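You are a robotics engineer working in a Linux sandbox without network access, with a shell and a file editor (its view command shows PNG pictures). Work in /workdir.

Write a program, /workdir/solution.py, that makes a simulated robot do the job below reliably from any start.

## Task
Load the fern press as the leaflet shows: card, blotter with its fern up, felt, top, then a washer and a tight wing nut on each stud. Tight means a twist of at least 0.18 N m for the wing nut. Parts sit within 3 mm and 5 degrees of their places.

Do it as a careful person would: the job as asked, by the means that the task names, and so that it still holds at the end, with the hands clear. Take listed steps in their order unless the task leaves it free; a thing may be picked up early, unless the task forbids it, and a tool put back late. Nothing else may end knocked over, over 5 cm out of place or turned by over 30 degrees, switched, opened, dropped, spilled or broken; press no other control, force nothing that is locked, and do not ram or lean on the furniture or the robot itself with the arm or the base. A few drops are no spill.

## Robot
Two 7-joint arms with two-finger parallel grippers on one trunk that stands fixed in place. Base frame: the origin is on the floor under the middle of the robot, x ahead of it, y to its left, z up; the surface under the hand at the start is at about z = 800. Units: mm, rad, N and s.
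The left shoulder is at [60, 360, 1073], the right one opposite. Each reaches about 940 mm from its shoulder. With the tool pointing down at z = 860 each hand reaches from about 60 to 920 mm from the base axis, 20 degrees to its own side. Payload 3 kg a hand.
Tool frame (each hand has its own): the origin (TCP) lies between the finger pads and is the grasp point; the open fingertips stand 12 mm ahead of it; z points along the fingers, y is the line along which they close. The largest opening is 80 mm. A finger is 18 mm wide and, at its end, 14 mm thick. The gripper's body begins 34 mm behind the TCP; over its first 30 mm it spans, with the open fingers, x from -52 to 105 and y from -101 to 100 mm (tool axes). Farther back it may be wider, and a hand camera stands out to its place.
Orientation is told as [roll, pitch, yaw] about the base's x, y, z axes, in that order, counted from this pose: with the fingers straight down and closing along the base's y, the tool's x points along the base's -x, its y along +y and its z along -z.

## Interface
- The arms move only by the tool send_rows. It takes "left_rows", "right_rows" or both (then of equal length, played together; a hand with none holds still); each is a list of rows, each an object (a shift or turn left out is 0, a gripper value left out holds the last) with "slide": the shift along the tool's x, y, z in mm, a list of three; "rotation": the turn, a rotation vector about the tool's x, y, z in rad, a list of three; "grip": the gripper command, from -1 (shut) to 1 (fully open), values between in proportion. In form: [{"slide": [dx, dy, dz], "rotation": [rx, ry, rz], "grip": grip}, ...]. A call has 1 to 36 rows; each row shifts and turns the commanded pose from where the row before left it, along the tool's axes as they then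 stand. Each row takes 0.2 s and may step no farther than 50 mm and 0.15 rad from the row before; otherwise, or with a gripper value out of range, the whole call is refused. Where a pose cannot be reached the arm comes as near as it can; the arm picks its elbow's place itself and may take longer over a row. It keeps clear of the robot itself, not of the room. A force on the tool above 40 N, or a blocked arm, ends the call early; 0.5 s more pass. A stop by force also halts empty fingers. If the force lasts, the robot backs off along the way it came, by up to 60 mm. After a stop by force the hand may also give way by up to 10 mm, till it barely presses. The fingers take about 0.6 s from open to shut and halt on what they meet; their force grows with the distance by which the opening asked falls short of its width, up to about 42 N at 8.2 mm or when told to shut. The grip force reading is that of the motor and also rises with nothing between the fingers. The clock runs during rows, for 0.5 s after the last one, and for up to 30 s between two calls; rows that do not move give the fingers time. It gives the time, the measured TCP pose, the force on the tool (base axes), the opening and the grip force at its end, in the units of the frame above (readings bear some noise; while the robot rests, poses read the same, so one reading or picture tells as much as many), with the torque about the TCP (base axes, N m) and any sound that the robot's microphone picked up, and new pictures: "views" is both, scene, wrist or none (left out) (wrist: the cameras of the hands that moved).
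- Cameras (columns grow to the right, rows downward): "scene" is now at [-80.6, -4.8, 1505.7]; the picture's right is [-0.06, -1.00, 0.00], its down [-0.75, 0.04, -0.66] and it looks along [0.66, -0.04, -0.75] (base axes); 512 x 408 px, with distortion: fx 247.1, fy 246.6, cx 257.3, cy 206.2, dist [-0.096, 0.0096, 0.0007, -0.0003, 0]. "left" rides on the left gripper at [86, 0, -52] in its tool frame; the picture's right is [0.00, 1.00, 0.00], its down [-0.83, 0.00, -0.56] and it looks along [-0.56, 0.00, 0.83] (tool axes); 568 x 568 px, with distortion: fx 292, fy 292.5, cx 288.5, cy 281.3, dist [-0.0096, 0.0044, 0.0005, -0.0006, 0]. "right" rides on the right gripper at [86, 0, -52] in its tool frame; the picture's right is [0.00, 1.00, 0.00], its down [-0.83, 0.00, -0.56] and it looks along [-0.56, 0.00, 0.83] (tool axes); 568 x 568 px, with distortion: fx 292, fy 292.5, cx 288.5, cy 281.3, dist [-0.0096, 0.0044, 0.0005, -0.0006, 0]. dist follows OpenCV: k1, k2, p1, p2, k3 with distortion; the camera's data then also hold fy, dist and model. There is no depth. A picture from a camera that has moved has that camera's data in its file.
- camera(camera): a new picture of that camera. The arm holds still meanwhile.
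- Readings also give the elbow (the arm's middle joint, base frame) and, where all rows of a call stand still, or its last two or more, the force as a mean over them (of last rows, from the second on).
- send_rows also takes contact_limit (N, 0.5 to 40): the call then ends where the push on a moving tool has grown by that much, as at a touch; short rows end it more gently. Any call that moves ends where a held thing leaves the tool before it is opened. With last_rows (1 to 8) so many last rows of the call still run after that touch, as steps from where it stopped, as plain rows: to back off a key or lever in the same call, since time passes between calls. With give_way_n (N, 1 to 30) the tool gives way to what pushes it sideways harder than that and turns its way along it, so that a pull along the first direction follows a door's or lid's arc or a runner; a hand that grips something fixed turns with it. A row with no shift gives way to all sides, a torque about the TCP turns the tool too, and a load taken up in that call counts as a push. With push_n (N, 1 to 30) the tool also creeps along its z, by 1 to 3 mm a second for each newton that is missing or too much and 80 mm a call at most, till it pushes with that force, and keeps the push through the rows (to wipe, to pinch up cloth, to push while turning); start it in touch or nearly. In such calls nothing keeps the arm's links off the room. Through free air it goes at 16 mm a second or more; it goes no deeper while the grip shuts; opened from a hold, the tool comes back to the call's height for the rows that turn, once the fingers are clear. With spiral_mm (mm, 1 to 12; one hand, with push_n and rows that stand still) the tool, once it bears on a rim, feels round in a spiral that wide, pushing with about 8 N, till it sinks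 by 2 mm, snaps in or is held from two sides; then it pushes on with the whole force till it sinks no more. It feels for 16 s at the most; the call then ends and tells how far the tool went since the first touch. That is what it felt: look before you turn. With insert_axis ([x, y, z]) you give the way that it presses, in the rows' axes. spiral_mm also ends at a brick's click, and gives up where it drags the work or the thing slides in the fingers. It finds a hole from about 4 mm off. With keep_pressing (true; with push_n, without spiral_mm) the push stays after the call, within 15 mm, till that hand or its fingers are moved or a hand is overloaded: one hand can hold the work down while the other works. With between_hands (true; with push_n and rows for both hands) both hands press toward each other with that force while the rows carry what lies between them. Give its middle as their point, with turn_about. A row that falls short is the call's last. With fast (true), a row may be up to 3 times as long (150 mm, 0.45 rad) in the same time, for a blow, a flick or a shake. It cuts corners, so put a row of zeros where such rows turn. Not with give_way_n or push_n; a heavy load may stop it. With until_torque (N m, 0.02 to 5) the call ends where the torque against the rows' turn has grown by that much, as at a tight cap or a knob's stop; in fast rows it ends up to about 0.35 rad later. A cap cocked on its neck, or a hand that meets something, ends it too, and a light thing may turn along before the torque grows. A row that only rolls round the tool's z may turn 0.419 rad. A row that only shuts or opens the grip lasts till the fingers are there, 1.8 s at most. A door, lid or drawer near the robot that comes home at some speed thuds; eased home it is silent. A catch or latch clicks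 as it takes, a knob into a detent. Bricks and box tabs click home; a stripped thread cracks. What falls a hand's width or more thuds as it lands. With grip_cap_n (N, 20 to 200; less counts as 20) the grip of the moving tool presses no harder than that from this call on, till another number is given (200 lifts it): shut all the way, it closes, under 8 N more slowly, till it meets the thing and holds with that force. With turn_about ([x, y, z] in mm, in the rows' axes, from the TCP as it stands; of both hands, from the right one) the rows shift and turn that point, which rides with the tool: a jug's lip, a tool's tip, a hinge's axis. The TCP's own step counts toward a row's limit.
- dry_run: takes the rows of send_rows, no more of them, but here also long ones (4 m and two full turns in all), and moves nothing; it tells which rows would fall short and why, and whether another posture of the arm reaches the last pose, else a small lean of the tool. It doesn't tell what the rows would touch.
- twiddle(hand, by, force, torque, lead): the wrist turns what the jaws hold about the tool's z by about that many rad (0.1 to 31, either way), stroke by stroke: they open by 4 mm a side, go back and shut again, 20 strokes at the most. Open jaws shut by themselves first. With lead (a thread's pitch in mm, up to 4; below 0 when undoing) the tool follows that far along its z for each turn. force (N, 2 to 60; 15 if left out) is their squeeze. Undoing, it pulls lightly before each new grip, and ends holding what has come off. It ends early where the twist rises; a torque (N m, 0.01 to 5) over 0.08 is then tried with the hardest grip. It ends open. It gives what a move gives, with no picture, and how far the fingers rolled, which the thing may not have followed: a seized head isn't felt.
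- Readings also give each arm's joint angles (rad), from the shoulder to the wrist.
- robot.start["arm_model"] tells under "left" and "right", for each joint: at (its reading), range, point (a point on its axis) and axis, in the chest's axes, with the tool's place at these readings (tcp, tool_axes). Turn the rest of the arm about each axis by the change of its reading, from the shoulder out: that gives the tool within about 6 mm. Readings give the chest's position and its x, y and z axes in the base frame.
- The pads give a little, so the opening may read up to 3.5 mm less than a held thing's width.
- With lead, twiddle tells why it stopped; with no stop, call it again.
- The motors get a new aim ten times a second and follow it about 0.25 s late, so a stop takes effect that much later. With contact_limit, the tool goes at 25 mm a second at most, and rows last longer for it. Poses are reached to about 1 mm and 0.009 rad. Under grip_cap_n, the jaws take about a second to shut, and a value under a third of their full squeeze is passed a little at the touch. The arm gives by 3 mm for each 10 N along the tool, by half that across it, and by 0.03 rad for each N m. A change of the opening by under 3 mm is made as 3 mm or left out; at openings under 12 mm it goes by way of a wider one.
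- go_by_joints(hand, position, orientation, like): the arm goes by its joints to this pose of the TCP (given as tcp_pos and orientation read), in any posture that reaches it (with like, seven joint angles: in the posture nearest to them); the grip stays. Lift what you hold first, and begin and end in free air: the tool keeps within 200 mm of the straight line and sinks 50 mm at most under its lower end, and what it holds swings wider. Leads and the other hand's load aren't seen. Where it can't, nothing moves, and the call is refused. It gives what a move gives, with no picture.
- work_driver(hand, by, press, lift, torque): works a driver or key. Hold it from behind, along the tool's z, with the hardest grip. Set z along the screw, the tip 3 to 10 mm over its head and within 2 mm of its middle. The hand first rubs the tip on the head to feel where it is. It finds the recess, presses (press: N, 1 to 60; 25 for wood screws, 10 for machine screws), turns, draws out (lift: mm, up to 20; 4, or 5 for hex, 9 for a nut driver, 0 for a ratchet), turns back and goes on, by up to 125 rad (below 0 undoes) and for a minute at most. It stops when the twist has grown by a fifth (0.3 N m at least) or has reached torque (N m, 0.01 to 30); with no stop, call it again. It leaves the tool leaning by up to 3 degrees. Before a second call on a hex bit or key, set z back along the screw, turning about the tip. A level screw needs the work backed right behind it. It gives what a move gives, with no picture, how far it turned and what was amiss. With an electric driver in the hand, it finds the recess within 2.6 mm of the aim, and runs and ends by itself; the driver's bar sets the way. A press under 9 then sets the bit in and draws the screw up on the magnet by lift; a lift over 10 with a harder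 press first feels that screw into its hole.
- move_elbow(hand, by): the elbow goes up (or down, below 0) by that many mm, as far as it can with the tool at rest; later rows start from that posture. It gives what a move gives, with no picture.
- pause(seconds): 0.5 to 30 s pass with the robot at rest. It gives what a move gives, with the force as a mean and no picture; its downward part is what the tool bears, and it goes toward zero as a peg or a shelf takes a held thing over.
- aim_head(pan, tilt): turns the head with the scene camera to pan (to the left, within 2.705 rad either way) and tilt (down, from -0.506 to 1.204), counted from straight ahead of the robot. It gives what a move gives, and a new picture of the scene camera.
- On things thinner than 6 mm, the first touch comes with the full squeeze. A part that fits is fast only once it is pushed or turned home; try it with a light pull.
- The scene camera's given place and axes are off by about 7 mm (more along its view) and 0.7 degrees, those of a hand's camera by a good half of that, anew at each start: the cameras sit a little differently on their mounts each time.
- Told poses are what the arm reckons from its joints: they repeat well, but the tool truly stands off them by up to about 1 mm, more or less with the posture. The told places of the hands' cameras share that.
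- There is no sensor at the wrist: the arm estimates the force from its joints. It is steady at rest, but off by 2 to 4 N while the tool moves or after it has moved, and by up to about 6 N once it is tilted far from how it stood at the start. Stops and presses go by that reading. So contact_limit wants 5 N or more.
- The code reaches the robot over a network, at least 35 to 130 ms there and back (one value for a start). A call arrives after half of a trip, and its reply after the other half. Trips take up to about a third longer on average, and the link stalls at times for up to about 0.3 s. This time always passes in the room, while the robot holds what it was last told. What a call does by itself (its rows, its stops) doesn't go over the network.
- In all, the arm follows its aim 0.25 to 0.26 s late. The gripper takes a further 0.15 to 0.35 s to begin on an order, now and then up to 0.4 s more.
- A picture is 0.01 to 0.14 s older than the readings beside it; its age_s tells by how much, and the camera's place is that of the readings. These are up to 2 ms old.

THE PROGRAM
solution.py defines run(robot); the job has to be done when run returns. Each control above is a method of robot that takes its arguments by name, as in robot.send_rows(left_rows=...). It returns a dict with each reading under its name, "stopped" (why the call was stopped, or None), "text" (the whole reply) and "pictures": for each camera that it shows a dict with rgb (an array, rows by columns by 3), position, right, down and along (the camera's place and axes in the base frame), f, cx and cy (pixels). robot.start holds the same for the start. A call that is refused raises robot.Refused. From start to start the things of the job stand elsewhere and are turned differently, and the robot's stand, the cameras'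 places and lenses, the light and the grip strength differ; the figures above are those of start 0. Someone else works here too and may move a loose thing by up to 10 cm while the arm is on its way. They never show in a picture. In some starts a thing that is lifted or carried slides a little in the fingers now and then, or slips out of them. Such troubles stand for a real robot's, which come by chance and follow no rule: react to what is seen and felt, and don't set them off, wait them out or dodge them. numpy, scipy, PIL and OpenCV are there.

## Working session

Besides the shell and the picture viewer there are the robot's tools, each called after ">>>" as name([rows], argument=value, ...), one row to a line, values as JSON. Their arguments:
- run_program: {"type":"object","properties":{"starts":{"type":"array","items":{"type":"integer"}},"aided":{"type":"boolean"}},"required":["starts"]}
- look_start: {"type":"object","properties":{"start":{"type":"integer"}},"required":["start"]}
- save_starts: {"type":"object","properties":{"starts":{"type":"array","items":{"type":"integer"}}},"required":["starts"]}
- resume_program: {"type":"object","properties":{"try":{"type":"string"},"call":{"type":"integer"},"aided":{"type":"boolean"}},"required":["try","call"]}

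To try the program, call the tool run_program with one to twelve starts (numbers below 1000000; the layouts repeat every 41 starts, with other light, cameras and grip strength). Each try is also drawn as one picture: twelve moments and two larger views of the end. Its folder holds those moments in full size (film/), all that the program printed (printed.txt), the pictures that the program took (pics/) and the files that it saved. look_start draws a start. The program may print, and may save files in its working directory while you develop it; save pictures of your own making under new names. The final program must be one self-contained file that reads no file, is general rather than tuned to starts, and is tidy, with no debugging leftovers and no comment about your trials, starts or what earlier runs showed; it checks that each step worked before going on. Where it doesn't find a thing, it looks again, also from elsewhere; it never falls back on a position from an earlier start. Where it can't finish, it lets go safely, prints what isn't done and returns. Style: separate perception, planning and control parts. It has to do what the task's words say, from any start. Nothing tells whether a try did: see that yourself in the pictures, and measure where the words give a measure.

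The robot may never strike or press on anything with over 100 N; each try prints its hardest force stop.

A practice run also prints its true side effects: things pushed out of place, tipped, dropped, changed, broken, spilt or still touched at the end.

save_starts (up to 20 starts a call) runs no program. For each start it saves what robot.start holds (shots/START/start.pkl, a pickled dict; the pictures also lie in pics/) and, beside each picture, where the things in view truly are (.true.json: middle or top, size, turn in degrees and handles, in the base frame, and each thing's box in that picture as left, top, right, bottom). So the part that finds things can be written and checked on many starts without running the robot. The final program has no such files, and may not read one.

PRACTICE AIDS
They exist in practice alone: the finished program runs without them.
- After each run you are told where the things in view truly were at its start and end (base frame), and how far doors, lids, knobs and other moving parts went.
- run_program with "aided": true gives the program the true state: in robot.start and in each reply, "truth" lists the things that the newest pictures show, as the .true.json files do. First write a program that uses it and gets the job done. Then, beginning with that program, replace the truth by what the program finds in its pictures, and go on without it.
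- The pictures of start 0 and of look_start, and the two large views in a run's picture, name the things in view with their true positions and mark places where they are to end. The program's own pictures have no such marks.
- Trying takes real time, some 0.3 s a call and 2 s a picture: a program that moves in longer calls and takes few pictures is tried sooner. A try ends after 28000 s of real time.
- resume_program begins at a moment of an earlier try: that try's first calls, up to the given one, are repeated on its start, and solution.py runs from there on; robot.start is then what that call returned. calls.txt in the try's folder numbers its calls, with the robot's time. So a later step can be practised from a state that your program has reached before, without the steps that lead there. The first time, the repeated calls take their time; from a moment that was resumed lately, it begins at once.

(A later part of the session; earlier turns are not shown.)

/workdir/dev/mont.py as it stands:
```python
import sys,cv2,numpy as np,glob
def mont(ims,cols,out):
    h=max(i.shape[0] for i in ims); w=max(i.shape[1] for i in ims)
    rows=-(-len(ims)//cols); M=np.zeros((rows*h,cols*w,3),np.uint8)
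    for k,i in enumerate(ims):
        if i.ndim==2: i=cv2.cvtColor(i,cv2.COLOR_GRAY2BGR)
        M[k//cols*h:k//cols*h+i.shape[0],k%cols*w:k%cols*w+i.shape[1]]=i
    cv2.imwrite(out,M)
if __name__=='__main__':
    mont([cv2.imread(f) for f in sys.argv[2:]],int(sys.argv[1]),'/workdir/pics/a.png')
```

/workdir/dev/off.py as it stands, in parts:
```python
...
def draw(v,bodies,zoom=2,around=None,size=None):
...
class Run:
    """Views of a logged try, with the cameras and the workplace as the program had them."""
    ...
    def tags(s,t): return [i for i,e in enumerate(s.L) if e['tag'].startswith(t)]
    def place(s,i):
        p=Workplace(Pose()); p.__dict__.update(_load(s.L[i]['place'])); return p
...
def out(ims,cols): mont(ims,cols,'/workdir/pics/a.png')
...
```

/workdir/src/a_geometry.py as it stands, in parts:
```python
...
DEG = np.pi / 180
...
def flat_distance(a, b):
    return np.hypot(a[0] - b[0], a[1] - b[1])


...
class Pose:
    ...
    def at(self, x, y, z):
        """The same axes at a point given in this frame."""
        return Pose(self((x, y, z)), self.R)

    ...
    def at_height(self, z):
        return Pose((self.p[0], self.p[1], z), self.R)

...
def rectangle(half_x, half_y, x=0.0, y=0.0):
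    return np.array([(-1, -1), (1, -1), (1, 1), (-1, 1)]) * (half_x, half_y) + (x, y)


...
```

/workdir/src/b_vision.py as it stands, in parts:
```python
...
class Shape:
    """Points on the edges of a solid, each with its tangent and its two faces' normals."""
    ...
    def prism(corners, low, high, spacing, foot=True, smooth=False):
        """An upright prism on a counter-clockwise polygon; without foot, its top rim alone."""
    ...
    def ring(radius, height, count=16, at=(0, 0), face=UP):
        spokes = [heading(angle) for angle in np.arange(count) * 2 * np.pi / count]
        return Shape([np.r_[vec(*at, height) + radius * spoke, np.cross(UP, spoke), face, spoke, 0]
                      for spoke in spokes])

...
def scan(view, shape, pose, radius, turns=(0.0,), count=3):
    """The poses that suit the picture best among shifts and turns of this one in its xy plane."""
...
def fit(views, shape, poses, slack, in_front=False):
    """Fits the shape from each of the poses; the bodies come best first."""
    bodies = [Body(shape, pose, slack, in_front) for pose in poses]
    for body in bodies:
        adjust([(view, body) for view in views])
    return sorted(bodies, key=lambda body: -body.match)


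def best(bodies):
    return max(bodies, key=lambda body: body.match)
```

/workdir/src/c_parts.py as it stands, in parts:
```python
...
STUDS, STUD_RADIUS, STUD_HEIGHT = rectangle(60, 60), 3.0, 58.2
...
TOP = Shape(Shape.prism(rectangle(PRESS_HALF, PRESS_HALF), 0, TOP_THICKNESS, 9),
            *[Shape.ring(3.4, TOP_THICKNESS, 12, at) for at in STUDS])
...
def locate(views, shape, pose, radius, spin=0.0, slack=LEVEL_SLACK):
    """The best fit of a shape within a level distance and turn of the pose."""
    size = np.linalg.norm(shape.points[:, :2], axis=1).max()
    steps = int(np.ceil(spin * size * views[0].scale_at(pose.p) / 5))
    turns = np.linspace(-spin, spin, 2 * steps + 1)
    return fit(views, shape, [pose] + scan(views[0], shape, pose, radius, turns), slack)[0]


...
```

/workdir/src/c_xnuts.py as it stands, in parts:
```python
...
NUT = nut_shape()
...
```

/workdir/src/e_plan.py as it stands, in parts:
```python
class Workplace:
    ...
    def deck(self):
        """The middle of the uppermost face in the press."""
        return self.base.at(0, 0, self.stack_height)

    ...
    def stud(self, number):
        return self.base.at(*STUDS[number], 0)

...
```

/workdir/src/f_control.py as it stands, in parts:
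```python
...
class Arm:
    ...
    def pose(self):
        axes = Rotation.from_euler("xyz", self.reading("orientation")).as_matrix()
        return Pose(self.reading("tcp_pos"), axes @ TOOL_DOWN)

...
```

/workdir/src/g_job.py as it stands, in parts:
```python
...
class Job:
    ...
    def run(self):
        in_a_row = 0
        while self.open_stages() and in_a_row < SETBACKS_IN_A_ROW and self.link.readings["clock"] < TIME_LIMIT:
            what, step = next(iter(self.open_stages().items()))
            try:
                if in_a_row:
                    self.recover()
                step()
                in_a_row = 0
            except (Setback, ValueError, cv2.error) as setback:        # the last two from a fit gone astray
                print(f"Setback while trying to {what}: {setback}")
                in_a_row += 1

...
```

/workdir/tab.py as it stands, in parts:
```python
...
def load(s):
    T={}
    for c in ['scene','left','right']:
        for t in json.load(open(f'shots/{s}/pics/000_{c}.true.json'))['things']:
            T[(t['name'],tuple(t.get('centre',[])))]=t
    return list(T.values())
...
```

>>> run_program(starts=[1025,1026,1029,1030,1032,1033,1034,1035,1036,1045,1062,1063])

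```text
start 1025: the program ran to its end; ended at 863 s after 586 calls; force stops 0; side effects: none; picture: runs/033_start1025/film.png
truly, at the start (base frame, mm): brown backing card middle [645.0, -215.0, 879.0], turned -90.0 degrees; fern blotter middle [535.0, -215.0, 879.0], turned -90.0 degrees; blue felt pad middle [590.0, -215.0, 879.0], turned -90.0 degrees; press top middle [580.0, 215.0, 839.0], turned -90.0 degrees; washer middle [430.0, 75.0, 818.0], turned -90.0 degrees; washer middle [430.0, 25.0, 818.0], turned -90.0 degrees; washer middle [430.0, -25.0, 818.0], turned -90.0 degrees; washer middle [430.0, -75.0, 818.0], turned -90.0 degrees; wing nut middle [371.0, 114.0, 807.0], turned 5.0 degrees; wing nut middle [430.0, 170.0, 818.0], turned -100.0 degrees; wing nut middle [498.0, -213.0, 816.0], turned -114.0 degrees; fern press leaflet middle [840.0, 204.0, 933.0], turned -89.0 degrees; press base middle [575.0, 0.0, 838.0], turned -90.0 degrees; fern press board middle [530.0, 0.0, 814.0], turned -90.0 degrees; paint dish middle [950.0, -200.0, 811.0], turned 90.0 degrees; dish of linseed oil middle [940.0, -80.0, 811.0], turned 90.0 degrees
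truly, at the end (base frame, mm): brown backing card middle [577.0, 0.0, 828.0], turned -90.0 degrees; fern blotter middle [578.0, 0.0, 832.0], turned -90.0 degrees; blue felt pad middle [577.0, 0.0, 837.0], turned -90.0 degrees; press top middle [576.0, 0.0, 856.0], turned -90.0 degrees; washer middle [636.0, 59.0, 853.0], turned -21.0 degrees; washer middle [516.0, 60.0, 853.0], turned -89.0 degrees; washer middle [517.0, -60.0, 853.0], turned 90.0 degrees; washer middle [637.0, -60.0, 853.0], turned 23.0 degrees; wing nut middle [517.0, -61.0, 868.0], turned 91.0 degrees; wing nut middle [636.0, 60.0, 868.0], turned 90.0 degrees; wing nut middle [637.0, -60.0, 868.0], turned 93.0 degrees; wing nut middle [516.0, 59.0, 868.0], turned 90.0 degrees; tube tray middle [410.0, -800.0, 815.0], turned 90.0 degrees; unstapled canvas middle [470.0, 800.0, 810.0], turned 90.0 degrees; staple gun lever middle [675.0, 827.0, 937.0], turned to -0.0 degrees (shut 0.0, open 22.0); rinsing jar middle [670.0, -620.0, 850.0], turned 90.0 degrees
truly, parts that move: staple gun lever turns from 0 (shut) to 22 (open) degrees: -0 at the start, -0 to -0 on the way, -0 at the end; top plan chest drawer slides from 0 (shut) to 613 (open) mm: 0 at the start, 0 to 0 on the way, 0 at the end

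start 1026: the program ran to its end; ended at 862 s after 560 calls; force stops 0; side effects: none; picture: runs/033_start1026/film.png
truly, at the start (base frame, mm): brown backing card middle [695.0, -215.0, 879.0], turned -90.0 degrees; fern blotter middle [585.0, -215.0, 879.0], turned -90.0 degrees; blue felt pad middle [640.0, -215.0, 879.0], turned -90.0 degrees; press top middle [630.0, 215.0, 839.0], turned -90.0 degrees; washer middle [480.0, 75.0, 818.0], turned -90.0 degrees; washer middle [480.0, 25.0, 818.0], turned -90.0 degrees; washer middle [480.0, -25.0, 818.0], turned -90.0 degrees; washer middle [480.0, -75.0, 818.0], turned -90.0 degrees; wing nut middle [480.0, 260.0, 818.0], turned -120.0 degrees; wing nut middle [434.0, 114.0, 816.0], turned -172.0 degrees; wing nut middle [437.0, -158.0, 816.0], turned -24.0 degrees; wing nut middle [540.0, -155.0, 816.0], turned -47.0 degrees; fern press leaflet middle [904.0, 202.0, 933.0], turned -89.0 degrees; press base middle [625.0, 0.0, 838.0], turned -90.0 degrees; fern press board middle [580.0, 0.0, 814.0], turned -90.0 degrees
truly, at the end (base frame, mm): brown backing card middle [625.0, -1.0, 828.0], turned -90.0 degrees; fern blotter middle [625.0, 0.0, 832.0], turned -90.0 degrees; blue felt pad middle [625.0, -1.0, 837.0], turned -90.0 degrees; press top middle [625.0, -1.0, 856.0], turned -90.0 degrees; washer middle [685.0, 59.0, 853.0], turned -19.0 degrees; washer middle [565.0, 59.0, 853.0], turned -90.0 degrees; washer middle [564.0, -60.0, 853.0], turned 90.0 degrees; washer middle [684.0, -61.0, 853.0], turned 18.0 degrees; wing nut middle [565.0, 59.0, 868.0], turned 90.0 degrees; wing nut middle [685.0, 59.0, 868.0], turned -90.0 degrees; wing nut middle [564.0, -61.0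, 868.0], turned 91.0 degrees; wing nut middle [684.0, -61.0, 868.0], turned 90.0 degrees; tube tray middle [460.0, -800.0, 815.0], turned 90.0 degrees; unstapled canvas middle [520.0, 800.0, 810.0], turned 90.0 degrees
truly, parts that move: top plan chest drawer slides from 0 (shut) to 613 (open) mm: 0 at the start, 0 to 0 on the way, 0 at the end

start 1029: the program ran to its end; ended at 844 s after 523 calls; force stops 0; side effects: none; picture: runs/033_start1029/film.png
truly, at the start (base frame, mm): brown backing card middle [745.0, -215.0, 879.0], turned -90.0 degrees; fern blotter middle [635.0, -215.0, 879.0], turned -90.0 degrees; blue felt pad middle [690.0, -215.0, 879.0], turned -90.0 degrees; press top middle [680.0, 215.0, 839.0], turned -90.0 degrees; washer middle [530.0, 75.0, 818.0], turned -90.0 degrees; washer middle [530.0, 25.0, 818.0], turned -90.0 degrees; washer middle [530.0, -25.0, 818.0], turned -90.0 degrees; washer middle [530.0, -75.0, 818.0], turned -90.0 degrees; wing nut middle [543.0, 116.0, 816.0], turned -101.0 degrees; wing nut middle [486.0, -89.0, 816.0], turned 22.0 degrees; wing nut middle [507.0, -137.0, 816.0], turned 57.0 degrees; wing nut middle [564.0, -224.0, 816.0], turned 106.0 degrees; fern press board middle [630.0, 0.0, 814.0], turned -90.0 degrees; press base middle [675.0, 0.0, 838.0], turned -90.0 degrees; fern press leaflet middle [926.0, 201.0, 933.0], turned -90.0 degrees
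truly, at the end (base frame, mm): brown backing card middle [675.0, 0.0, 828.0], turned -90.0 degrees; fern blotter middle [676.0, 0.0, 832.0], turned -90.0 degrees; blue felt pad middle [676.0, 1.0, 837.0], turned -90.0 degrees; press top middle [675.0, 0.0, 856.0], turned -90.0 degrees; washer middle [736.0, 60.0, 853.0], turned -25.0 degrees; washer middle [615.0, 61.0, 853.0], turned -90.0 degrees; washer middle [615.0, -59.0, 853.0], turned 90.0 degrees; washer middle [735.0, -60.0, 853.0], turned 21.0 degrees; wing nut middle [735.0, 60.0, 868.0], turned -90.0 degrees; wing nut middle [734.0, -60.0, 868.0], turned 90.0 degrees; wing nut middle [614.0, -59.0, 868.0], turned 91.0 degrees; wing nut middle [615.0, 61.0, 868.0], turned 92.0 degrees; tube tray middle [510.0, -800.0, 815.0], turned 90.0 degrees; unstapled canvas middle [570.0, 800.0, 810.0], turned 90.0 degrees
truly, parts that move: top plan chest drawer slides from 0 (shut) to 613 (open) mm: 0 at the start, 0 to 0 on the way, 0 at the end

start 1030: the program ran to its end; ended at 788 s after 501 calls; force stops 0; side effects: none; picture: runs/033_start1030/film.png
truly, at the start (base frame, mm): brown backing card middle [595.0, -215.0, 879.0], turned -90.0 degrees; fern blotter middle [485.0, -215.0, 879.0], turned -90.0 degrees; blue felt pad middle [540.0, -215.0, 879.0], turned -90.0 degrees; press top middle [530.0, 215.0, 839.0], turned -90.0 degrees; wing nut middle [420.0, 125.0, 816.0], turned 173.0 degrees; wing nut middle [350.0, 118.0, 816.0], turned -68.0 degrees; wing nut middle [377.0, -142.0, 816.0], turned -95.0 degrees; wing nut middle [440.0, -161.0, 816.0], turned 39.0 degrees; fern press leaflet middle [803.0, 193.0, 933.0], turned -88.0 degrees; press base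 middle [525.0, 0.0, 838.0], turned -90.0 degrees; fern press board middle [480.0, 0.0, 814.0], turned -90.0 degrees; blunt pencil middle [714.0, -540.0, 803.0], turned 95.0 degrees; paint dish middle [900.0, -200.0, 811.0], turned 90.0 degrees; paint dish middle [910.0, -295.0, 811.0], turned 90.0 degrees; blunt pencil middle [742.0, -550.0, 803.0], turned 91.0 degrees; rinsing jar middle [620.0, -620.0, 850.0], turned 90.0 degrees
truly, at the end (base frame, mm): brown backing card middle [524.0, 0.0, 828.0], turned -90.0 degrees; fern blotter middle [524.0, 0.0, 832.0], turned -90.0 degrees; blue felt pad middle [524.0, 0.0, 837.0], turned -90.0 degrees; press top middle [524.0, -1.0, 856.0], turned -90.0 degrees; washer middle [584.0, 60.0, 853.0], turned -24.0 degrees; washer middle [464.0, 60.0, 853.0], turned -90.0 degrees; washer middle [465.0, -61.0, 853.0], turned 91.0 degrees; washer middle [584.0, -60.0, 853.0], turned 22.0 degrees; wing nut middle [585.0, 60.0, 868.0], turned -90.0 degrees; wing nut middle [465.0, 60.0, 868.0], turned 90.0 degrees; wing nut middle [465.0, -60.0, 868.0], turned 91.0 degrees; wing nut middle [585.0, -60.0, 868.0], turned -91.0 degrees; tube tray middle [360.0, -800.0, 815.0], turned 90.0 degrees; unstapled canvas middle [420.0, 800.0, 810.0], turned 90.0 degrees; staple gun lever middle [625.0, 828.0, 937.0], turned to -0.0 degrees (shut 0.0, open 22.0); rinsing jar middle [620.0, -620.0, 850.0], turned 90.0 degrees
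truly, parts that move: staple gun lever turns from 0 (shut) to 22 (open) degrees: -0 at the start, -0 to -0 on the way, -0 at the end; top plan chest drawer slides from 0 (shut) to 613 (open) mm: 0 at the start, 0 to 0 on the way, 0 at the end

start 1032: the program ran to its end; ended at 879 s after 565 calls; force stops 0; side effects: none; picture: runs/033_start1032/film.png
truly, at the start (base frame, mm): brown backing card middle [645.0, -265.0, 879.0], turned -90.0 degrees; fern blotter middle [535.0, -265.0, 879.0], turned -90.0 degrees; blue felt pad middle [590.0, -265.0, 879.0], turned -90.0 degrees; press top middle [580.0, 165.0, 839.0], turned -90.0 degrees; washer middle [430.0, 25.0, 818.0], turned -90.0 degrees; washer middle [430.0, -75.0, 818.0], turned -90.0 degrees; washer middle [430.0, -125.0, 818.0], turned -90.0 degrees; wing nut middle [430.0, 210.0, 818.0], turned -120.0 degrees; wing nut middle [468.0, 80.0, 816.0], turned -81.0 degrees; wing nut middle [457.0, -187.0, 816.0], turned -46.0 degrees; fern press leaflet middle [862.0, 148.0, 933.0], turned -91.0 degrees; press base middle [575.0, -50.0, 838.0], turned -90.0 degrees; fern press board middle [530.0, -50.0, 814.0], turned -90.0 degrees
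truly, at the end (base frame, mm): brown backing card middle [575.0, -50.0, 828.0], turned -89.0 degrees; fern blotter middle [576.0, -50.0, 832.0], turned -90.0 degrees; blue felt pad middle [576.0, -50.0, 837.0], turned -89.0 degrees; press top middle [575.0, -50.0, 856.0], turned -90.0 degrees; washer middle [634.0, 10.0, 853.0], turned -20.0 degrees; washer middle [514.0, 9.0, 853.0], turned -90.0 degrees; wing nut middle [515.0, -111.0, 868.0], turned 90.0 degrees; wing nut middle [634.0, 10.0, 868.0], turned 90.0 degrees; wing nut middle [635.0, -110.0, 868.0], turned 91.0 degrees; wing nut middle [514.0, 9.0, 868.0], turned -90.0 degrees; unstapled canvas middle [470.0, 750.0, 810.0], turned 90.0 degrees; tube tray middle [410.0, -850.0, 815.0], turned 90.0 degrees; staple gun lever middle [675.0, 778.0, 937.0], turned to -0.0 degrees (shut 0.0, open 22.0); rinsing jar middle [670.0, -670.0, 850.0], turned 90.0 degrees
truly, parts that move: staple gun lever turns from 0 (shut) to 22 (open) degrees: -0 at the start, -0 to -0 on the way, -0 at the end; top plan chest drawer slides from 0 (shut) to 613 (open) mm: 0 at the start, 0 to 0 on the way, 0 at the end

start 1033: the program ran to its end; ended at 960 s after 622 calls; force stops 1, the hardest at 40 N; side effects: none; picture: runs/033_start1033/film.png
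truly, at the start (base frame, mm): brown backing card middle [545.0, -265.0, 879.0], turned -90.0 degrees; fern blotter middle [435.0, -265.0, 879.0], turned -90.0 degrees; blue felt pad middle [490.0, -265.0, 879.0], turned -90.0 degrees; press top middle [480.0, 165.0, 839.0], turned -90.0 degrees; washer middle [330.0, 25.0, 818.0], turned -90.0 degrees; washer middle [330.0, -25.0, 818.0], turned -90.0 degrees; washer middle [330.0, -75.0, 818.0], turned -90.0 degrees; washer middle [330.0, -125.0, 818.0], turned -90.0 degrees; wing nut middle [372.0, 84.0, 816.0], turned 94.0 degrees; wing nut middle [313.0, 67.0, 816.0], turned -163.0 degrees; wing nut middle [303.0, -192.0, 816.0], turned 98.0 degrees; wing nut middle [598.0, -274.0, 807.0], turned -29.0 degrees; fern press leaflet middle [704.0, 147.0, 933.0], turned -93.0 degrees; press base middle [475.0, -50.0, 838.0], turned -90.0 degrees; fern press board middle [430.0, -50.0, 814.0], turned -90.0 degrees; hair dryer switch middle [818.0, 512.0, 851.0], turned to -12.0 degrees (shut -12.0, open 12.0)
truly, at the end (base frame, mm): brown backing card middle [475.0, -49.0, 828.0], turned -89.0 degrees; fern blotter middle [476.0, -49.0, 832.0], turned -89.0 degrees; blue felt pad middle [475.0, -49.0, 837.0], turned -89.0 degrees; press top middle [475.0, -50.0, 856.0], turned -90.0 degrees; washer middle [535.0, 10.0, 853.0], turned -22.0 degrees; washer middle [415.0, 10.0, 853.0], turned -112.0 degrees; washer middle [415.0, -109.0, 853.0], turned 36.0 degrees; washer middle [535.0, -110.0, 853.0], turned 26.0 degrees; wing nut middle [534.0, 11.0, 868.0], turned 82.0 degrees; wing nut middle [414.0, 11.0, 868.0], turned 90.0 degrees; wing nut middle [415.0, -109.0, 868.0], turned 90.0 degrees; wing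 nut middle [535.0, -109.0, 868.0], turned 112.0 degrees; staple gun lever middle [575.0, 777.0, 937.0], turned to -0.0 degrees (shut 0.0, open 22.0); unstapled canvas middle [370.0, 750.0, 810.0], turned 90.0 degrees; rinsing jar middle [570.0, -670.0, 850.0], turned 90.0 degrees; tube tray middle [310.0, -850.0, 815.0], turned 90.0 degrees
truly, parts that move: hair dryer switch turns from -12 (shut) to 12 (open) degrees: -12 at the start, -12 to -12 on the way, -12 at the end; staple gun lever turns from 0 (shut) to 22 (open) degrees: -0 at the start, -0 to -0 on the way, -0 at the end; top plan chest drawer slides from 0 (shut) to 613 (open) mm: 0 at the start, 0 to 0 on the way, 0 at the end

start 1034: the program ran to its end; ended at 834 s after 536 calls; force stops 0; side effects: none; picture: runs/033_start1034/film.png
truly, at the start (base frame, mm): brown backing card middle [695.0, -315.0, 879.0], turned -90.0 degrees; fern blotter middle [585.0, -315.0, 879.0], turned -90.0 degrees; blue felt pad middle [640.0, -315.0, 879.0], turned -90.0 degrees; press top middle [630.0, 115.0, 839.0], turned -90.0 degrees; washer middle [480.0, -25.0, 818.0], turned -90.0 degrees; washer middle [480.0, -75.0, 818.0], turned -90.0 degrees; washer middle [480.0, -125.0, 818.0], turned -90.0 degrees; washer middle [480.0, -175.0, 818.0], turned -90.0 degrees; wing nut middle [442.0, 29.0, 816.0], turned 60.0 degrees; wing nut middle [569.0, 5.0, 816.0], turned -32.0 degrees; wing nut middle [436.0, -322.0, 816.0], turned 99.0 degrees; fern press leaflet middle [899.0, 100.0, 933.0], turned -94.0 degrees; press base middle [625.0, -100.0, 838.0], turned -90.0 degrees; fern press board middle [580.0, -100.0, 814.0], turned -90.0 degrees
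truly, at the end (base frame, mm): brown backing card middle [625.0, -100.0, 828.0], turned -90.0 degrees; fern blotter middle [626.0, -100.0, 832.0], turned -90.0 degrees; blue felt pad middle [626.0, -101.0, 837.0], turned -90.0 degrees; press top middle [625.0, -101.0, 856.0], turned -90.0 degrees; washer middle [685.0, -41.0, 853.0], turned -16.0 degrees; washer middle [565.0, -40.0, 853.0], turned -90.0 degrees; washer middle [565.0, -160.0, 853.0], turned 90.0 degrees; washer middle [684.0, -160.0, 853.0], turned 23.0 degrees; wing nut middle [565.0, -40.0, 868.0], turned -91.0 degrees; wing nut middle [685.0, -41.0, 868.0], turned 90.0 degrees; wing nut middle [685.0, -161.0, 868.0], turned 91.0 degrees; wing nut middle [565.0, -160.0, 868.0], turned 92.0 degrees; unstapled canvas middle [520.0, 700.0, 810.0], turned 90.0 degrees; tube tray middle [460.0, -900.0, 815.0], turned 90.0 degrees; staple gun lever middle [725.0, 727.0, 937.0], turned to -0.0 degrees (shut 0.0, open 22.0)
truly, parts that move: staple gun lever turns from 0 (shut) to 22 (open) degrees: -0 at the start, -0 to -0 on the way, -0 at the end; top plan chest drawer slides from 0 (shut) to 613 (open) mm: 0 at the start, 0 to 0 on the way, 0 at the end

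start 1035: the program ran to its end; ended at 976 s after 636 calls; force stops 0; side effects: none; picture: runs/033_start1035/film.png
truly, at the start (base frame, mm): brown backing card middle [695.0, -315.0, 879.0], turned -90.0 degrees; fern blotter middle [585.0, -315.0, 879.0], turned -90.0 degrees; blue felt pad middle [640.0, -315.0, 879.0], turned -90.0 degrees; press top middle [630.0, 115.0, 839.0], turned -90.0 degrees; washer middle [480.0, -25.0, 818.0], turned -90.0 degrees; washer middle [480.0, -75.0, 818.0], turned -90.0 degrees; washer middle [480.0, -125.0, 818.0], turned -90.0 degrees; washer middle [480.0, -175.0, 818.0], turned -90.0 degrees; wing nut middle [485.0, 9.0, 816.0], turned -8.0 degrees; wing nut middle [438.0, -31.0, 816.0], turned -41.0 degrees; wing nut middle [503.0, -319.0, 816.0], turned 173.0 degrees; press base middle [625.0, -100.0, 838.0], turned -90.0 degrees; fern press board middle [580.0, -100.0, 814.0], turned -90.0 degrees; fern press leaflet middle [906.0, 102.0, 933.0], turned -89.0 degrees
truly, at the end (base frame, mm): brown backing card middle [625.0, -99.0, 828.0], turned -90.0 degrees; fern blotter middle [626.0, -100.0, 832.0], turned -90.0 degrees; blue felt pad middle [625.0, -99.0, 837.0], turned -90.0 degrees; press top middle [625.0, -100.0, 856.0], turned -90.0 degrees; washer middle [685.0, -40.0, 853.0], turned -24.0 degrees; washer middle [564.0, -40.0, 853.0], turned -90.0 degrees; washer middle [564.0, -159.0, 853.0], turned 90.0 degrees; washer middle [685.0, -159.0, 853.0], turned 21.0 degrees; wing nut middle [684.0, -39.0, 868.0], turned 90.0 degrees; wing nut middle [564.0, -39.0, 868.0], turned 91.0 degrees; wing nut middle [684.0, -159.0, 868.0], turned 92.0 degrees; wing nut middle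 [564.0, -159.0, 868.0], turned 93.0 degrees; unstapled canvas middle [520.0, 700.0, 810.0], turned 90.0 degrees; tube tray middle [460.0, -900.0, 815.0], turned 90.0 degrees; staple gun lever middle [725.0, 728.0, 937.0], turned to -0.0 degrees (shut 0.0, open 22.0)
truly, parts that move: staple gun lever turns from 0 (shut) to 22 (open) degrees: -0 at the start, -0 to -0 on the way, -0 at the end; hair dryer switch turns from -12 (shut) to 12 (open) degrees: -12 at the start, -12 to -12 on the way, -12 at the end; top plan chest drawer slides from 0 (shut) to 613 (open) mm: 0 at the start, 0 to 0 on the way, 0 at the end

start 1036: the program ran to its end; ended at 1021 s after 648 calls; force stops 0; side effects: none; picture: runs/033_start1036/film.png
truly, at the start (base frame, mm): brown backing card middle [695.0, -265.0, 879.0], turned -90.0 degrees; fern blotter middle [585.0, -265.0, 879.0], turned -90.0 degrees; blue felt pad middle [640.0, -265.0, 879.0], turned -90.0 degrees; press top middle [630.0, 165.0, 839.0], turned -90.0 degrees; washer middle [480.0, 25.0, 818.0], turned -90.0 degrees; washer middle [480.0, -25.0, 818.0], turned -90.0 degrees; washer middle [480.0, -75.0, 818.0], turned -90.0 degrees; washer middle [480.0, -125.0, 818.0], turned -90.0 degrees; wing nut middle [534.0, 57.0, 816.0], turned -3.0 degrees; wing nut middle [437.0, -7.0, 816.0], turned 174.0 degrees; wing nut middle [443.0, -244.0, 816.0], turned 31.0 degrees; wing nut middle [539.0, -301.0, 816.0], turned -163.0 degrees; press base middle [625.0, -50.0, 838.0], turned -90.0 degrees; fern press board middle [580.0, -50.0, 814.0], turned -90.0 degrees
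truly, at the end (base frame, mm): brown backing card middle [624.0, -50.0, 828.0], turned -90.0 degrees; fern blotter middle [626.0, -50.0, 832.0], turned -91.0 degrees; blue felt pad middle [624.0, -51.0, 837.0], turned -90.0 degrees; press top middle [626.0, -51.0, 856.0], turned -90.0 degrees; washer middle [686.0, 9.0, 853.0], turned -23.0 degrees; washer middle [566.0, 10.0, 853.0], turned -91.0 degrees; washer middle [566.0, -110.0, 853.0], turned 85.0 degrees; washer middle [686.0, -110.0, 853.0], turned 23.0 degrees; wing nut middle [687.0, 9.0, 868.0], turned 90.0 degrees; wing nut middle [567.0, 10.0, 868.0], turned 89.0 degrees; wing nut middle [686.0, -111.0, 868.0], turned -90.0 degrees; wing nut middle [566.0, -110.0, 868.0], turned 90.0 degrees; unstapled canvas middle [520.0, 750.0, 810.0], turned 90.0 degrees; tube tray middle [460.0, -850.0, 815.0], turned 90.0 degrees
truly, parts that move: top plan chest drawer slides from 0 (shut) to 613 (open) mm: 0 at the start, 0 to 0 on the way, 0 at the end

start 1045: the program ran to its end; ended at 870 s after 552 calls; force stops 0; side effects: none; picture: runs/033_start1045/film.png
truly, at the start (base frame, mm): brown backing card middle [645.0, -215.0, 879.0], turned -90.0 degrees; fern blotter middle [535.0, -215.0, 879.0], turned -90.0 degrees; blue felt pad middle [590.0, -215.0, 879.0], turned -90.0 degrees; press top middle [580.0, 215.0, 839.0], turned -90.0 degrees; washer middle [430.0, 75.0, 818.0], turned -90.0 degrees; washer middle [430.0, 25.0, 818.0], turned -90.0 degrees; washer middle [430.0, -25.0, 818.0], turned -90.0 degrees; washer middle [430.0, -75.0, 818.0], turned -90.0 degrees; wing nut middle [430.0, 260.0, 818.0], turned -120.0 degrees; wing nut middle [382.0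, 10.0, 816.0], turned 172.0 degrees; wing nut middle [467.0, -146.0, 816.0], turned -145.0 degrees; wing nut middle [376.0, -151.0, 809.0], turned 92.0 degrees; press base middle [575.0, 0.0, 838.0], turned -90.0 degrees; fern press board middle [530.0, 0.0, 814.0], turned -90.0 degrees; fern press leaflet middle [852.0, 205.0, 933.0], turned -90.0 degrees
truly, at the end (base frame, mm): brown backing card middle [575.0, 0.0, 828.0], turned -90.0 degrees; fern blotter middle [575.0, 0.0, 832.0], turned -90.0 degrees; blue felt pad middle [575.0, 0.0, 837.0], turned -90.0 degrees; press top middle [575.0, 0.0, 856.0], turned -90.0 degrees; washer middle [635.0, 60.0, 853.0], turned -24.0 degrees; washer middle [514.0, 60.0, 853.0], turned -115.0 degrees; washer middle [515.0, -60.0, 853.0], turned 90.0 degrees; washer middle [635.0, -59.0, 853.0], turned 15.0 degrees; wing nut middle [514.0, 60.0, 868.0], turned 90.0 degrees; wing nut middle [634.0, 61.0, 868.0], turned -89.0 degrees; wing nut middle [635.0, -59.0, 868.0], turned 91.0 degrees; wing nut middle [515.0, -60.0, 868.0], turned 90.0 degrees; tube tray middle [410.0, -800.0, 815.0], turned 90.0 degrees; unstapled canvas middle [470.0, 800.0, 810.0], turned 90.0 degrees; staple gun lever middle [675.0, 828.0, 937.0], turned to -0.0 degrees (shut 0.0, open 22.0); rinsing jar middle [670.0, -620.0, 850.0], turned 90.0 degrees
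truly, parts that move: staple gun lever turns from 0 (shut) to 22 (open) degrees: -0 at the start, -0 to -0 on the way, -0 at the end; top plan chest drawer slides from 0 (shut) to 613 (open) mm: 0 at the start, 0 to 0 on the way, 0 at the end

start 1062: the program ran to its end; ended at 917 s after 584 calls; force stops 0; side effects: none; picture: runs/033_start1062/film.png
truly, at the start (base frame, mm): brown backing card middle [545.0, -365.0, 879.0], turned -90.0 degrees; fern blotter middle [435.0, -365.0, 879.0], turned -90.0 degrees; blue felt pad middle [490.0, -365.0, 879.0], turned -90.0 degrees; press top middle [480.0, 65.0, 839.0], turned -90.0 degrees; wing nut middle [318.0, -27.0, 816.0], turned 116.0 degrees; wing nut middle [272.0, -202.0, 807.0], turned 100.0 degrees; wing nut middle [301.0, -298.0, 816.0], turned -60.0 degrees; wing nut middle [400.0, -336.0, 816.0], turned -122.0 degrees; fern press leaflet middle [730.0, 40.0, 933.0], turned -90.0 degrees; press base middle [475.0, -150.0, 838.0], turned -90.0 degrees; rinsing jar middle [570.0, -770.0, 850.0], turned 90.0 degrees; fern press board middle [430.0, -150.0, 814.0], turned -90.0 degrees; blunt pencil middle [664.0, -690.0, 803.0], turned 95.0 degrees; blunt pencil middle [692.0, -700.0, 803.0], turned 91.0 degrees; blunt pencil middle [720.0, -710.0, 803.0], turned 87.0 degrees; dish of linseed oil middle [840.0, -230.0, 811.0], turned 90.0 degrees
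truly, at the end (base frame, mm): brown backing card middle [474.0, -150.0, 828.0], turned -90.0 degrees; fern blotter middle [474.0, -149.0, 832.0], turned -90.0 degrees; blue felt pad middle [474.0, -149.0, 837.0], turned -90.0 degrees; press top middle [474.0, -150.0, 856.0], turned -90.0 degrees; washer middle [414.0, -210.0, 853.0], turned -90.0 degrees; washer middle [415.0, -90.0, 853.0], turned -90.0 degrees; washer middle [534.0, -90.0, 853.0], turned 20.0 degrees; wing nut middle [534.0, -89.0, 868.0], turned 91.0 degrees; wing nut middle [414.0, -90.0, 868.0], turned 89.0 degrees; wing nut middle [414.0, -210.0, 868.0], turned -91.0 degrees; wing nut middle [534.0, -209.0, 868.0], turned 90.0 degrees; staple gun lever middle [575.0, 677.0, 937.0], turned to -0.0 degrees (shut 0.0, open 22.0); unstapled canvas middle [370.0, 650.0, 810.0], turned 90.0 degrees; staple gun middle [590.0, 680.0, 852.0], turned -170.0 degrees; rinsing jar middle [570.0, -770.0, 850.0], turned 90.0 degrees; tube tray middle [310.0, -950.0, 815.0], turned 90.0 degrees
truly, parts that move: staple gun lever turns from 0 (shut) to 22 (open) degrees: -0 at the start, -0 to -0 on the way, -0 at the end; top plan chest drawer slides from 0 (shut) to 613 (open) mm: 0 at the start, 0 to 0 on the way, 0 at the end

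start 1063: the program ran to its end; ended at 845 s after 512 calls; force stops 0; side effects: none; picture: runs/033_start1063/film.png
truly, at the start (base frame, mm): brown backing card middle [545.0, -315.0, 879.0], turned -90.0 degrees; fern blotter middle [435.0, -315.0, 879.0], turned -90.0 degrees; blue felt pad middle [490.0, -315.0, 879.0], turned -90.0 degrees; press top middle [480.0, 115.0, 839.0], turned -90.0 degrees; washer middle [330.0, -125.0, 818.0], turned -90.0 degrees; washer middle [330.0, -175.0, 818.0], turned -90.0 degrees; wing nut middle [330.0, 160.0, 818.0], turned -120.0 degrees; wing nut middle [373.0, -220.0, 816.0], turned 18.0 degrees; wing nut middle [304.0, -263.0, 816.0], turned -134.0 degrees; fern press leaflet middle [730.0, 90.0, 933.0], turned -90.0 degrees; fern press board middle [430.0, -100.0, 814.0], turned -90.0 degrees; press base middle [475.0, -100.0, 838.0], turned -90.0 degrees
truly, at the end (base frame, mm): brown backing card middle [476.0, -100.0, 828.0], turned -89.0 degrees; fern blotter middle [477.0, -100.0, 832.0], turned -89.0 degrees; blue felt pad middle [474.0, -100.0, 837.0], turned -90.0 degrees; press top middle [476.0, -100.0, 856.0], turned -90.0 degrees; washer middle [416.0, -160.0, 853.0], turned -15.0 degrees; washer middle [416.0, -40.0, 853.0], turned -90.0 degrees; washer middle [536.0, -159.0, 853.0], turned 90.0 degrees; washer middle [536.0, -39.0, 853.0], turned 16.0 degrees; wing nut middle [416.0, -40.0, 868.0], turned 90.0 degrees; wing nut middle [537.0, -160.0, 868.0], turned 90.0 degrees; wing nut middle [536.0, -40.0, 868.0], turned 90.0 degrees; wing nut middle [417.0, -160.0, 868.0], turned 89.0 degrees; staple gun lever middle [575.0, 728.0, 937.0], turned to -0.0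 degrees (shut 0.0, open 22.0); unstapled canvas middle [370.0, 700.0, 810.0], turned 90.0 degrees; rinsing jar middle [570.0, -720.0, 850.0], turned 90.0 degrees; staple gun middle [590.0, 730.0, 852.0], turned -170.0 degrees
truly, parts that move: staple gun lever turns from 0 (shut) to 22 (open) degrees: -0 at the start, -0 to -0 on the way, -0 at the end; top plan chest drawer slides from 0 (shut) to 613 (open) mm: 0 at the start, 0 to 0 on the way, 0 at the end
```

```bash
cd /workdir && for s in runs/033_*; do echo "== ${s: -4}"; grep -E "Setback|!!|Not done|Trace|Error" $s/out.txt | sed -E 's/ r[0-9]+ / /; s/ +/ /g; s/Setback while trying to/SB/; s/; the comm.*//; s/\(.* hand\): the held thing left the tool/LEFT/' | grep -v "SB.*LEFT" | cut -c1-130; done; grep -h END runs/033_start1025/out.txt; cat > dev/n7.py <<'EOF'
from off import *
ims=[]
for n in ('032_start1001','032_start1006'):
    r=Run(n); i=len(r.L)-1; vs=[r[i],r[i-1]]; pl=r.place(i); bs=[]
    for k in range(4):
        seat=pl.stud(k).at_height(pl.nut_seat)
        poses=[scan(v,NUT,seat.at(0,0,z),6,np.arange(0,180,10)*DEG,1)[0] for v in vs for z in (-3,-1.5,0)]
        b=fit(vs,NUT,poses,(3,3,3,0,0,.2))[0]; bs.append(b); print(n,k,f'{b.match:.2f}',b.pose.p,pl.nut_seat)
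    t=locate(vs,TOP,pl.deck.at(0,0,-13),6,0.05,(4,4,3,.02,.02,.05)); print('top upper face',t.match,t.pose.p[2]+12)
    ims.append(draw(vs[0],[],3,pl.deck.p,(700,560)))
out(ims,2)
EOF
python3 dev/n7.py
```

```text
== 1025
502s #355 !! turn_nut<pick_nut ['stopped in row 4 LEFT
640s #448 !! set_down<turn_nut ['stopped in row 32 LEFT
708s #493 !! probe<set_down ['stopped in row 9 LEFT
792s #544 !! probe<set_down ['stopped in row 10 LEFT
== 1026
== 1029
== 1030
470s #313 !! probe<set_down ['stopped in row 10 LEFT
557s #363 !! probe<set_down ['stopped in row 10 LEFT
713s #462 !! probe<set_down ['stopped in row 9 LEFT
== 1032
723s #468 !! probe<set_down ['stopped in row 9 LEFT
== 1033
388s #254 !! pinpoint_stud<load_washer ['stopped in row 6 LEFT
429s #285 !! probe<pick ['stopped in row 6 (right hand): the force on the tool passed its limit at 40 N (the readings are from aft
869s #566 !! probe<set_down ['stopped in row 11 LEFT
== 1034
== 1035
566s #382 SB put all nuts on: the fingers missed
574s #390 SB put all nuts on: the nut is not where it was looked for
== 1036
58s #33 !! pick_sheet<load_sheet ['stopped in row 4 LEFT
414s #262 !! pinpoint_stud<load_washer ['stopped in row 1 LEFT
728s #467 !! set_down<turn_nut ['heard: thud', 'stopped in row 10 LEFT
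768s #491 !! set_down<turn_nut ['heard: thud', 'stopped in row 36 LEFT
854s #546 !! probe<set_down ['stopped in row 9 LEFT
== 1045
630s #402 !! set_down<turn_nut ['heard: thud', 'stopped in row 12 LEFT
696s #443 !! set_down<turn_nut ['stopped in row 7 LEFT
== 1062
71s #39 !! lay_sheet<load_sheet ['right hand out of reach, approached as far as the arm can: row 4 (row 4: joint 6 at its end (1 i
71s #39 SB lay the card: the pose is out of reach
== 1063
863s r1731 #586 END real 1731 cpu 65 pictures 144
032_start1001 0 0.83 [565.19  -8.5  853.33] 853.1608156984464
032_start1001 1 0.87 [685.33  -9.54 852.36] 853.1608156984464
032_start1001 2 0.91 [686.2  110.73 852.53] 853.1608156984464
032_start1001 3 0.89 [565.88 111.26 852.89] 853.1608156984464
top upper face 0.6925925925925925 850.4382682693532
032_start1006 0 0.85 [ 466.01 -109.28  852.84] 853.5488511547561
032_start1006 1 0.91 [ 586.23 -109.82  852.72] 853.5488511547561
032_start1006 2 0.88 [586.42  10.35 852.97] 853.5488511547561
032_start1006 3 0.93 [466.36  10.74 853.14] 853.5488511547561
top upper face 0.7333333333333333 850.9018018875004
```

View /workdir/pics/a.png

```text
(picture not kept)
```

```bash
cd /workdir && cat > dev/n8.py <<'EOF'
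from off import *
for n,ii in (('032_start1001',(121,124,128,131,136,139)),('032_start1003',(138,141,153))):
  r=Run(n)
  for i in ii:
    vs=[r[i],r[i-1],r[i-2]]; pl=r.place(i)
    k=min(range(4),key=lambda k: flat_distance(pl.stud(k).p,vs[0].tool.p)); seat=pl.stud(k).at_height(pl.nut_seat)
    rim=Shape.prism(rectangle(74.8,74.8),0,0,4,foot=False)
    t=best(locate(vs,rim,pl.deck.at(0,0,z),4,0.02,(4,4,3,.03,.03,.05)) for z in (-4,-2,0))
    tz=t.pose((*STUDS[k],0))[2]; oz=t.pose((*STUDS[3-k],0))[2]
    s=best(locate(vs,Shape.ring(2.1,0,14),pl.stud(k).at(0,0,STUD_HEIGHT+z),2,0,(2,2,2,0,0,0)) for z in (-3,-2,-1,0,1))
    poses=[scan(vs[0],NUT,seat.at(0,0,z),4,np.arange(0,180,10)*DEG,1)[0] for z in (-3,-1.5,0,5)]
    b=fit(vs,NUT,poses,(3,3,3,0,0,.2))[0]
    print(n[-4:],i,'stud',k,f'top {t.match:.2f} z here {tz:.1f} holder side {oz:.1f} | tip {s.match:.2f} {s.pose.p[2]:.1f} | nut {b.match:.2f} {b.pose.p[2]:.1f}')
EOF
python3 dev/n8.py; grep -h -B3 -A8 "joint 6" runs/033_start1062/out.txt | sed -E 's/ r[0-9]+ / /; s/ +/ /g' | cut -c1-200; grep -h -A10 "pick_sheet<" runs/033_start1036/out.txt | sed -E 's/ r[0-9]+ / /; s/ +/ /g' | cut -c1-110
```

```text
1001 121 stud 2 top 0.77 z here 850.1 holder side 849.2 | tip 1.00 867.1 | nut 0.92 858.4
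1001 124 stud 3 top 0.82 z here 849.8 holder side 850.7 | tip 1.00 867.4 | nut 0.93 858.7
1001 128 stud 0 top 0.84 z here 850.4 holder side 849.0 | tip 1.00 867.6 | nut 0.88 858.9
1001 131 stud 1 top 0.84 z here 848.8 holder side 849.0 | tip 0.98 867.7 | nut 0.89 859.0
1001 136 stud 2 top 0.91 z here 848.0 holder side 848.1 | tip 0.93 867.1 | nut 0.91 850.5
1001 139 stud 3 top 0.94 z here 848.7 holder side 848.3 | tip 0.86 867.3 | nut 0.89 850.5
1003 138 stud 2 top 0.78 z here 851.9 holder side 850.9 | tip 1.00 868.5 | nut 0.85 859.8
1003 141 stud 3 top 0.79 z here 851.2 holder side 851.6 | tip 0.90 868.2 | nut 0.88 859.7
1003 153 stud 2 top 0.93 z here 850.2 holder side 849.0 | tip 0.88 868.2 | nut 0.81 852.3
55s #31 [12] card 0.77 [ 544.8 -365.3 879.6] yaw 152.6 tilt 90.3
69s #38 [14] held card 0.91 [ 482.5 -149.4 921.9] yaw -0.4 tilt 33.2
69s #38 [14] press base 0.85 [ 474.5 -149.8 810. ] yaw 0.1 tilt 0.0
71s #39 !! lay_sheet<load_sheet ['right hand out of reach, approached as far as the arm can: row 4 (row 4: joint 6 at its end (1 is at the shoulder); short by 12.0 mm and 0.0 rad)']
71s #39 Setback while trying to lay the card: the pose is out of reach
84s #44 [15] press base 0.84 [ 474.6 -150.2 810.2] yaw 0.1 tilt 0.0
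101s #49 [17] held card 0.91 [ 482.4 -150.3 921.8] yaw -0.0 tilt 32.1
101s #49 [17] press base 0.83 [ 474.2 -150.5 810.1] yaw -0.2 tilt 0.0
103s #51 [18] held card 0.89 [ 481.3 -151.4 874.6] yaw -0.1 tilt 33.2
103s #51 [18] press base 0.88 [ 474.2 -150. 810.4] yaw -0.3 tilt 0.0
124s #63 [19] press base 0.89 [ 475. -150.2 809.7] yaw -0.0 tilt 0.0
124s #63 [19] laid card 0.82 [ 473.5 -151.3 828.3] yaw 0.4 tilt 0.0
58s #33 !! pick_sheet<load_sheet ['stopped in row 4 (right hand): the held thing left the tool; the commanded 
58s #33 Setback while trying to lay the card: stopped in row 4 (right hand): the held thing left the tool; the
61s #35 [13] press base 0.92 [624.7 -49.7 809.8] yaw 0.2 tilt 0.0
62s #37 [14] press base 0.93 [624.9 -49.7 809.8] yaw 0.1 tilt 0.0
69s #43 [17] strayed 0.53 [ 117.2 -214. 62.9] tilt 92
82s #49 [20] strayed 0.84 [ 115.4 -215.1 69.9] tilt 90
82s #49 scoop 18 (False, True) tool in sheet [-0. 52. -0.] slope 90
124s #60 [22] held card 0.87 [632.2 -48.7 920.1] yaw 0.5 tilt 33.6
124s #60 [22] press base 0.87 [624.5 -49.3 809.1] yaw 0.3 tilt 0.0
127s #62 [23] held card 0.86 [631.8 -49. 874. ] yaw 0.7 tilt 33.0
127s #62 [23] press base 0.77 [623.9 -49. 809.2] yaw -0.2 tilt 0.0
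```

```bash
cd /workdir && cat > dev/j1.py <<'EOF'
from off import *
for n in sys.argv[1:]:
  r=Run(n)
  for i in r.tags('watch_sheet'):
    e=r.L[i]['read']; print(n[-4:],i,np.array(e['right_joint angles']),np.array(e['right_tcp_pos']).round(),np.array(e['right_elbow']).round())
S=pickle.load(open(glob.glob('/workdir/shots/*/start.pkl')[0],'rb')); print(np.array(S['arm_model']['right']['range']).T)
EOF
python3 dev/j1.py 033_start1062 032_start1021 033_start1063; sed -n 32,40p runs/033_start1062/calls.txt
```

```text
1062 14 [-0.82 -0.94  1.57  2.98 -0.2  -0.51 -0.27] [ 438. -149.  950.] [ -54. -117. 1260.]
1062 17 [ 0.26 -0.23  0.33  2.77 -2.15  0.52  1.05] [ 438. -151.  949.] [  58. -333. 1398.]
1062 18 [ 0.27 -0.07  0.34  2.76 -2.26  0.64  1.18] [ 437. -151.  902.] [ 107. -318. 1393.]
1062 24 [ 0.67 -0.23 -0.09  2.78 -2.11  0.58  0.95] [ 440. -150.  953.] [  72. -360. 1399.]
1062 25 [ 0.69 -0.07 -0.09  2.76 -2.25  0.67  1.15] [ 439. -151.  904.] [ 112. -326. 1394.]
1062 31 [ 0.93 -0.26 -0.35  2.79 -2.1   0.63  0.89] [ 438. -151.  958.] [  78. -383. 1398.]
1062 32 [ 0.95 -0.1  -0.35  2.77 -2.23  0.67  1.1 ] [ 438. -150.  911.] [ 110. -338. 1395.]
1021 14 [ 0.07 -0.24  0.51  2.76 -2.15  0.48  1.07] [ 439. -150.  949.] [  53. -320. 1397.]
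1021 15 [ 0.09 -0.06  0.53  2.75 -2.23  0.65  1.18] [ 438. -149.  901.] [ 108. -314. 1393.]
1021 21 [ 0.55 -0.22  0.04  2.77 -2.12  0.57  0.97] [ 440. -149.  952.] [  69. -351. 1399.]
1021 22 [ 0.57 -0.07  0.04  2.76 -2.25  0.66  1.15] [ 438. -150.  905.] [ 109. -325. 1394.]
1021 28 [ 0.56 -0.24  0.02  2.78 -2.1   0.56  0.95] [ 438. -150.  958.] [  62. -356. 1400.]
1021 29 [ 0.57 -0.09  0.04  2.76 -2.21  0.65  1.12] [ 438. -150.  911.] [ 103. -328. 1395.]
1063 14 [-0.15 -0.19  0.85  2.68 -1.97  0.52  1.  ] [ 439. -100.  948.] [  64. -298. 1394.]
1063 15 [-0.14  0.03  0.87  2.67 -2.1   0.73  1.09] [ 438. -100.  901.] [ 130. -306. 1387.]
1063 20 [ 0.46 -0.15  0.25  2.69 -1.97  0.59  0.93] [ 438. -100.  953.] [  81. -327. 1397.]
1063 21 [ 0.47  0.    0.27  2.67 -2.08  0.7   1.09] [438. -99. 905.] [ 122. -304. 1389.]
1063 27 [ 0.72 -0.16 -0.02  2.7  -1.95  0.63  0.89] [ 438. -100.  957.] [  85. -340. 1398.]
1063 28 [ 0.73 -0.01  0.    2.68 -2.06  0.71  1.07] [437. -98. 911.] [ 118. -307. 1390.]
[[-2.86 -1.73 -2.86  0.1  -2.86 -0.58 -3.65]
 [ 2.86  1.73  2.86  3.04  2.86  3.12  2.08]]
32 57.4 s send_rows
33 58.6 s send_rows
34 59.9 s send_rows
35 64.7 s send_rows
36 68.7 s send_rows
37 68.7 s camera
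38 68.8 s camera
39 71.1 s send_rows
40 75.0 s send_rows
```

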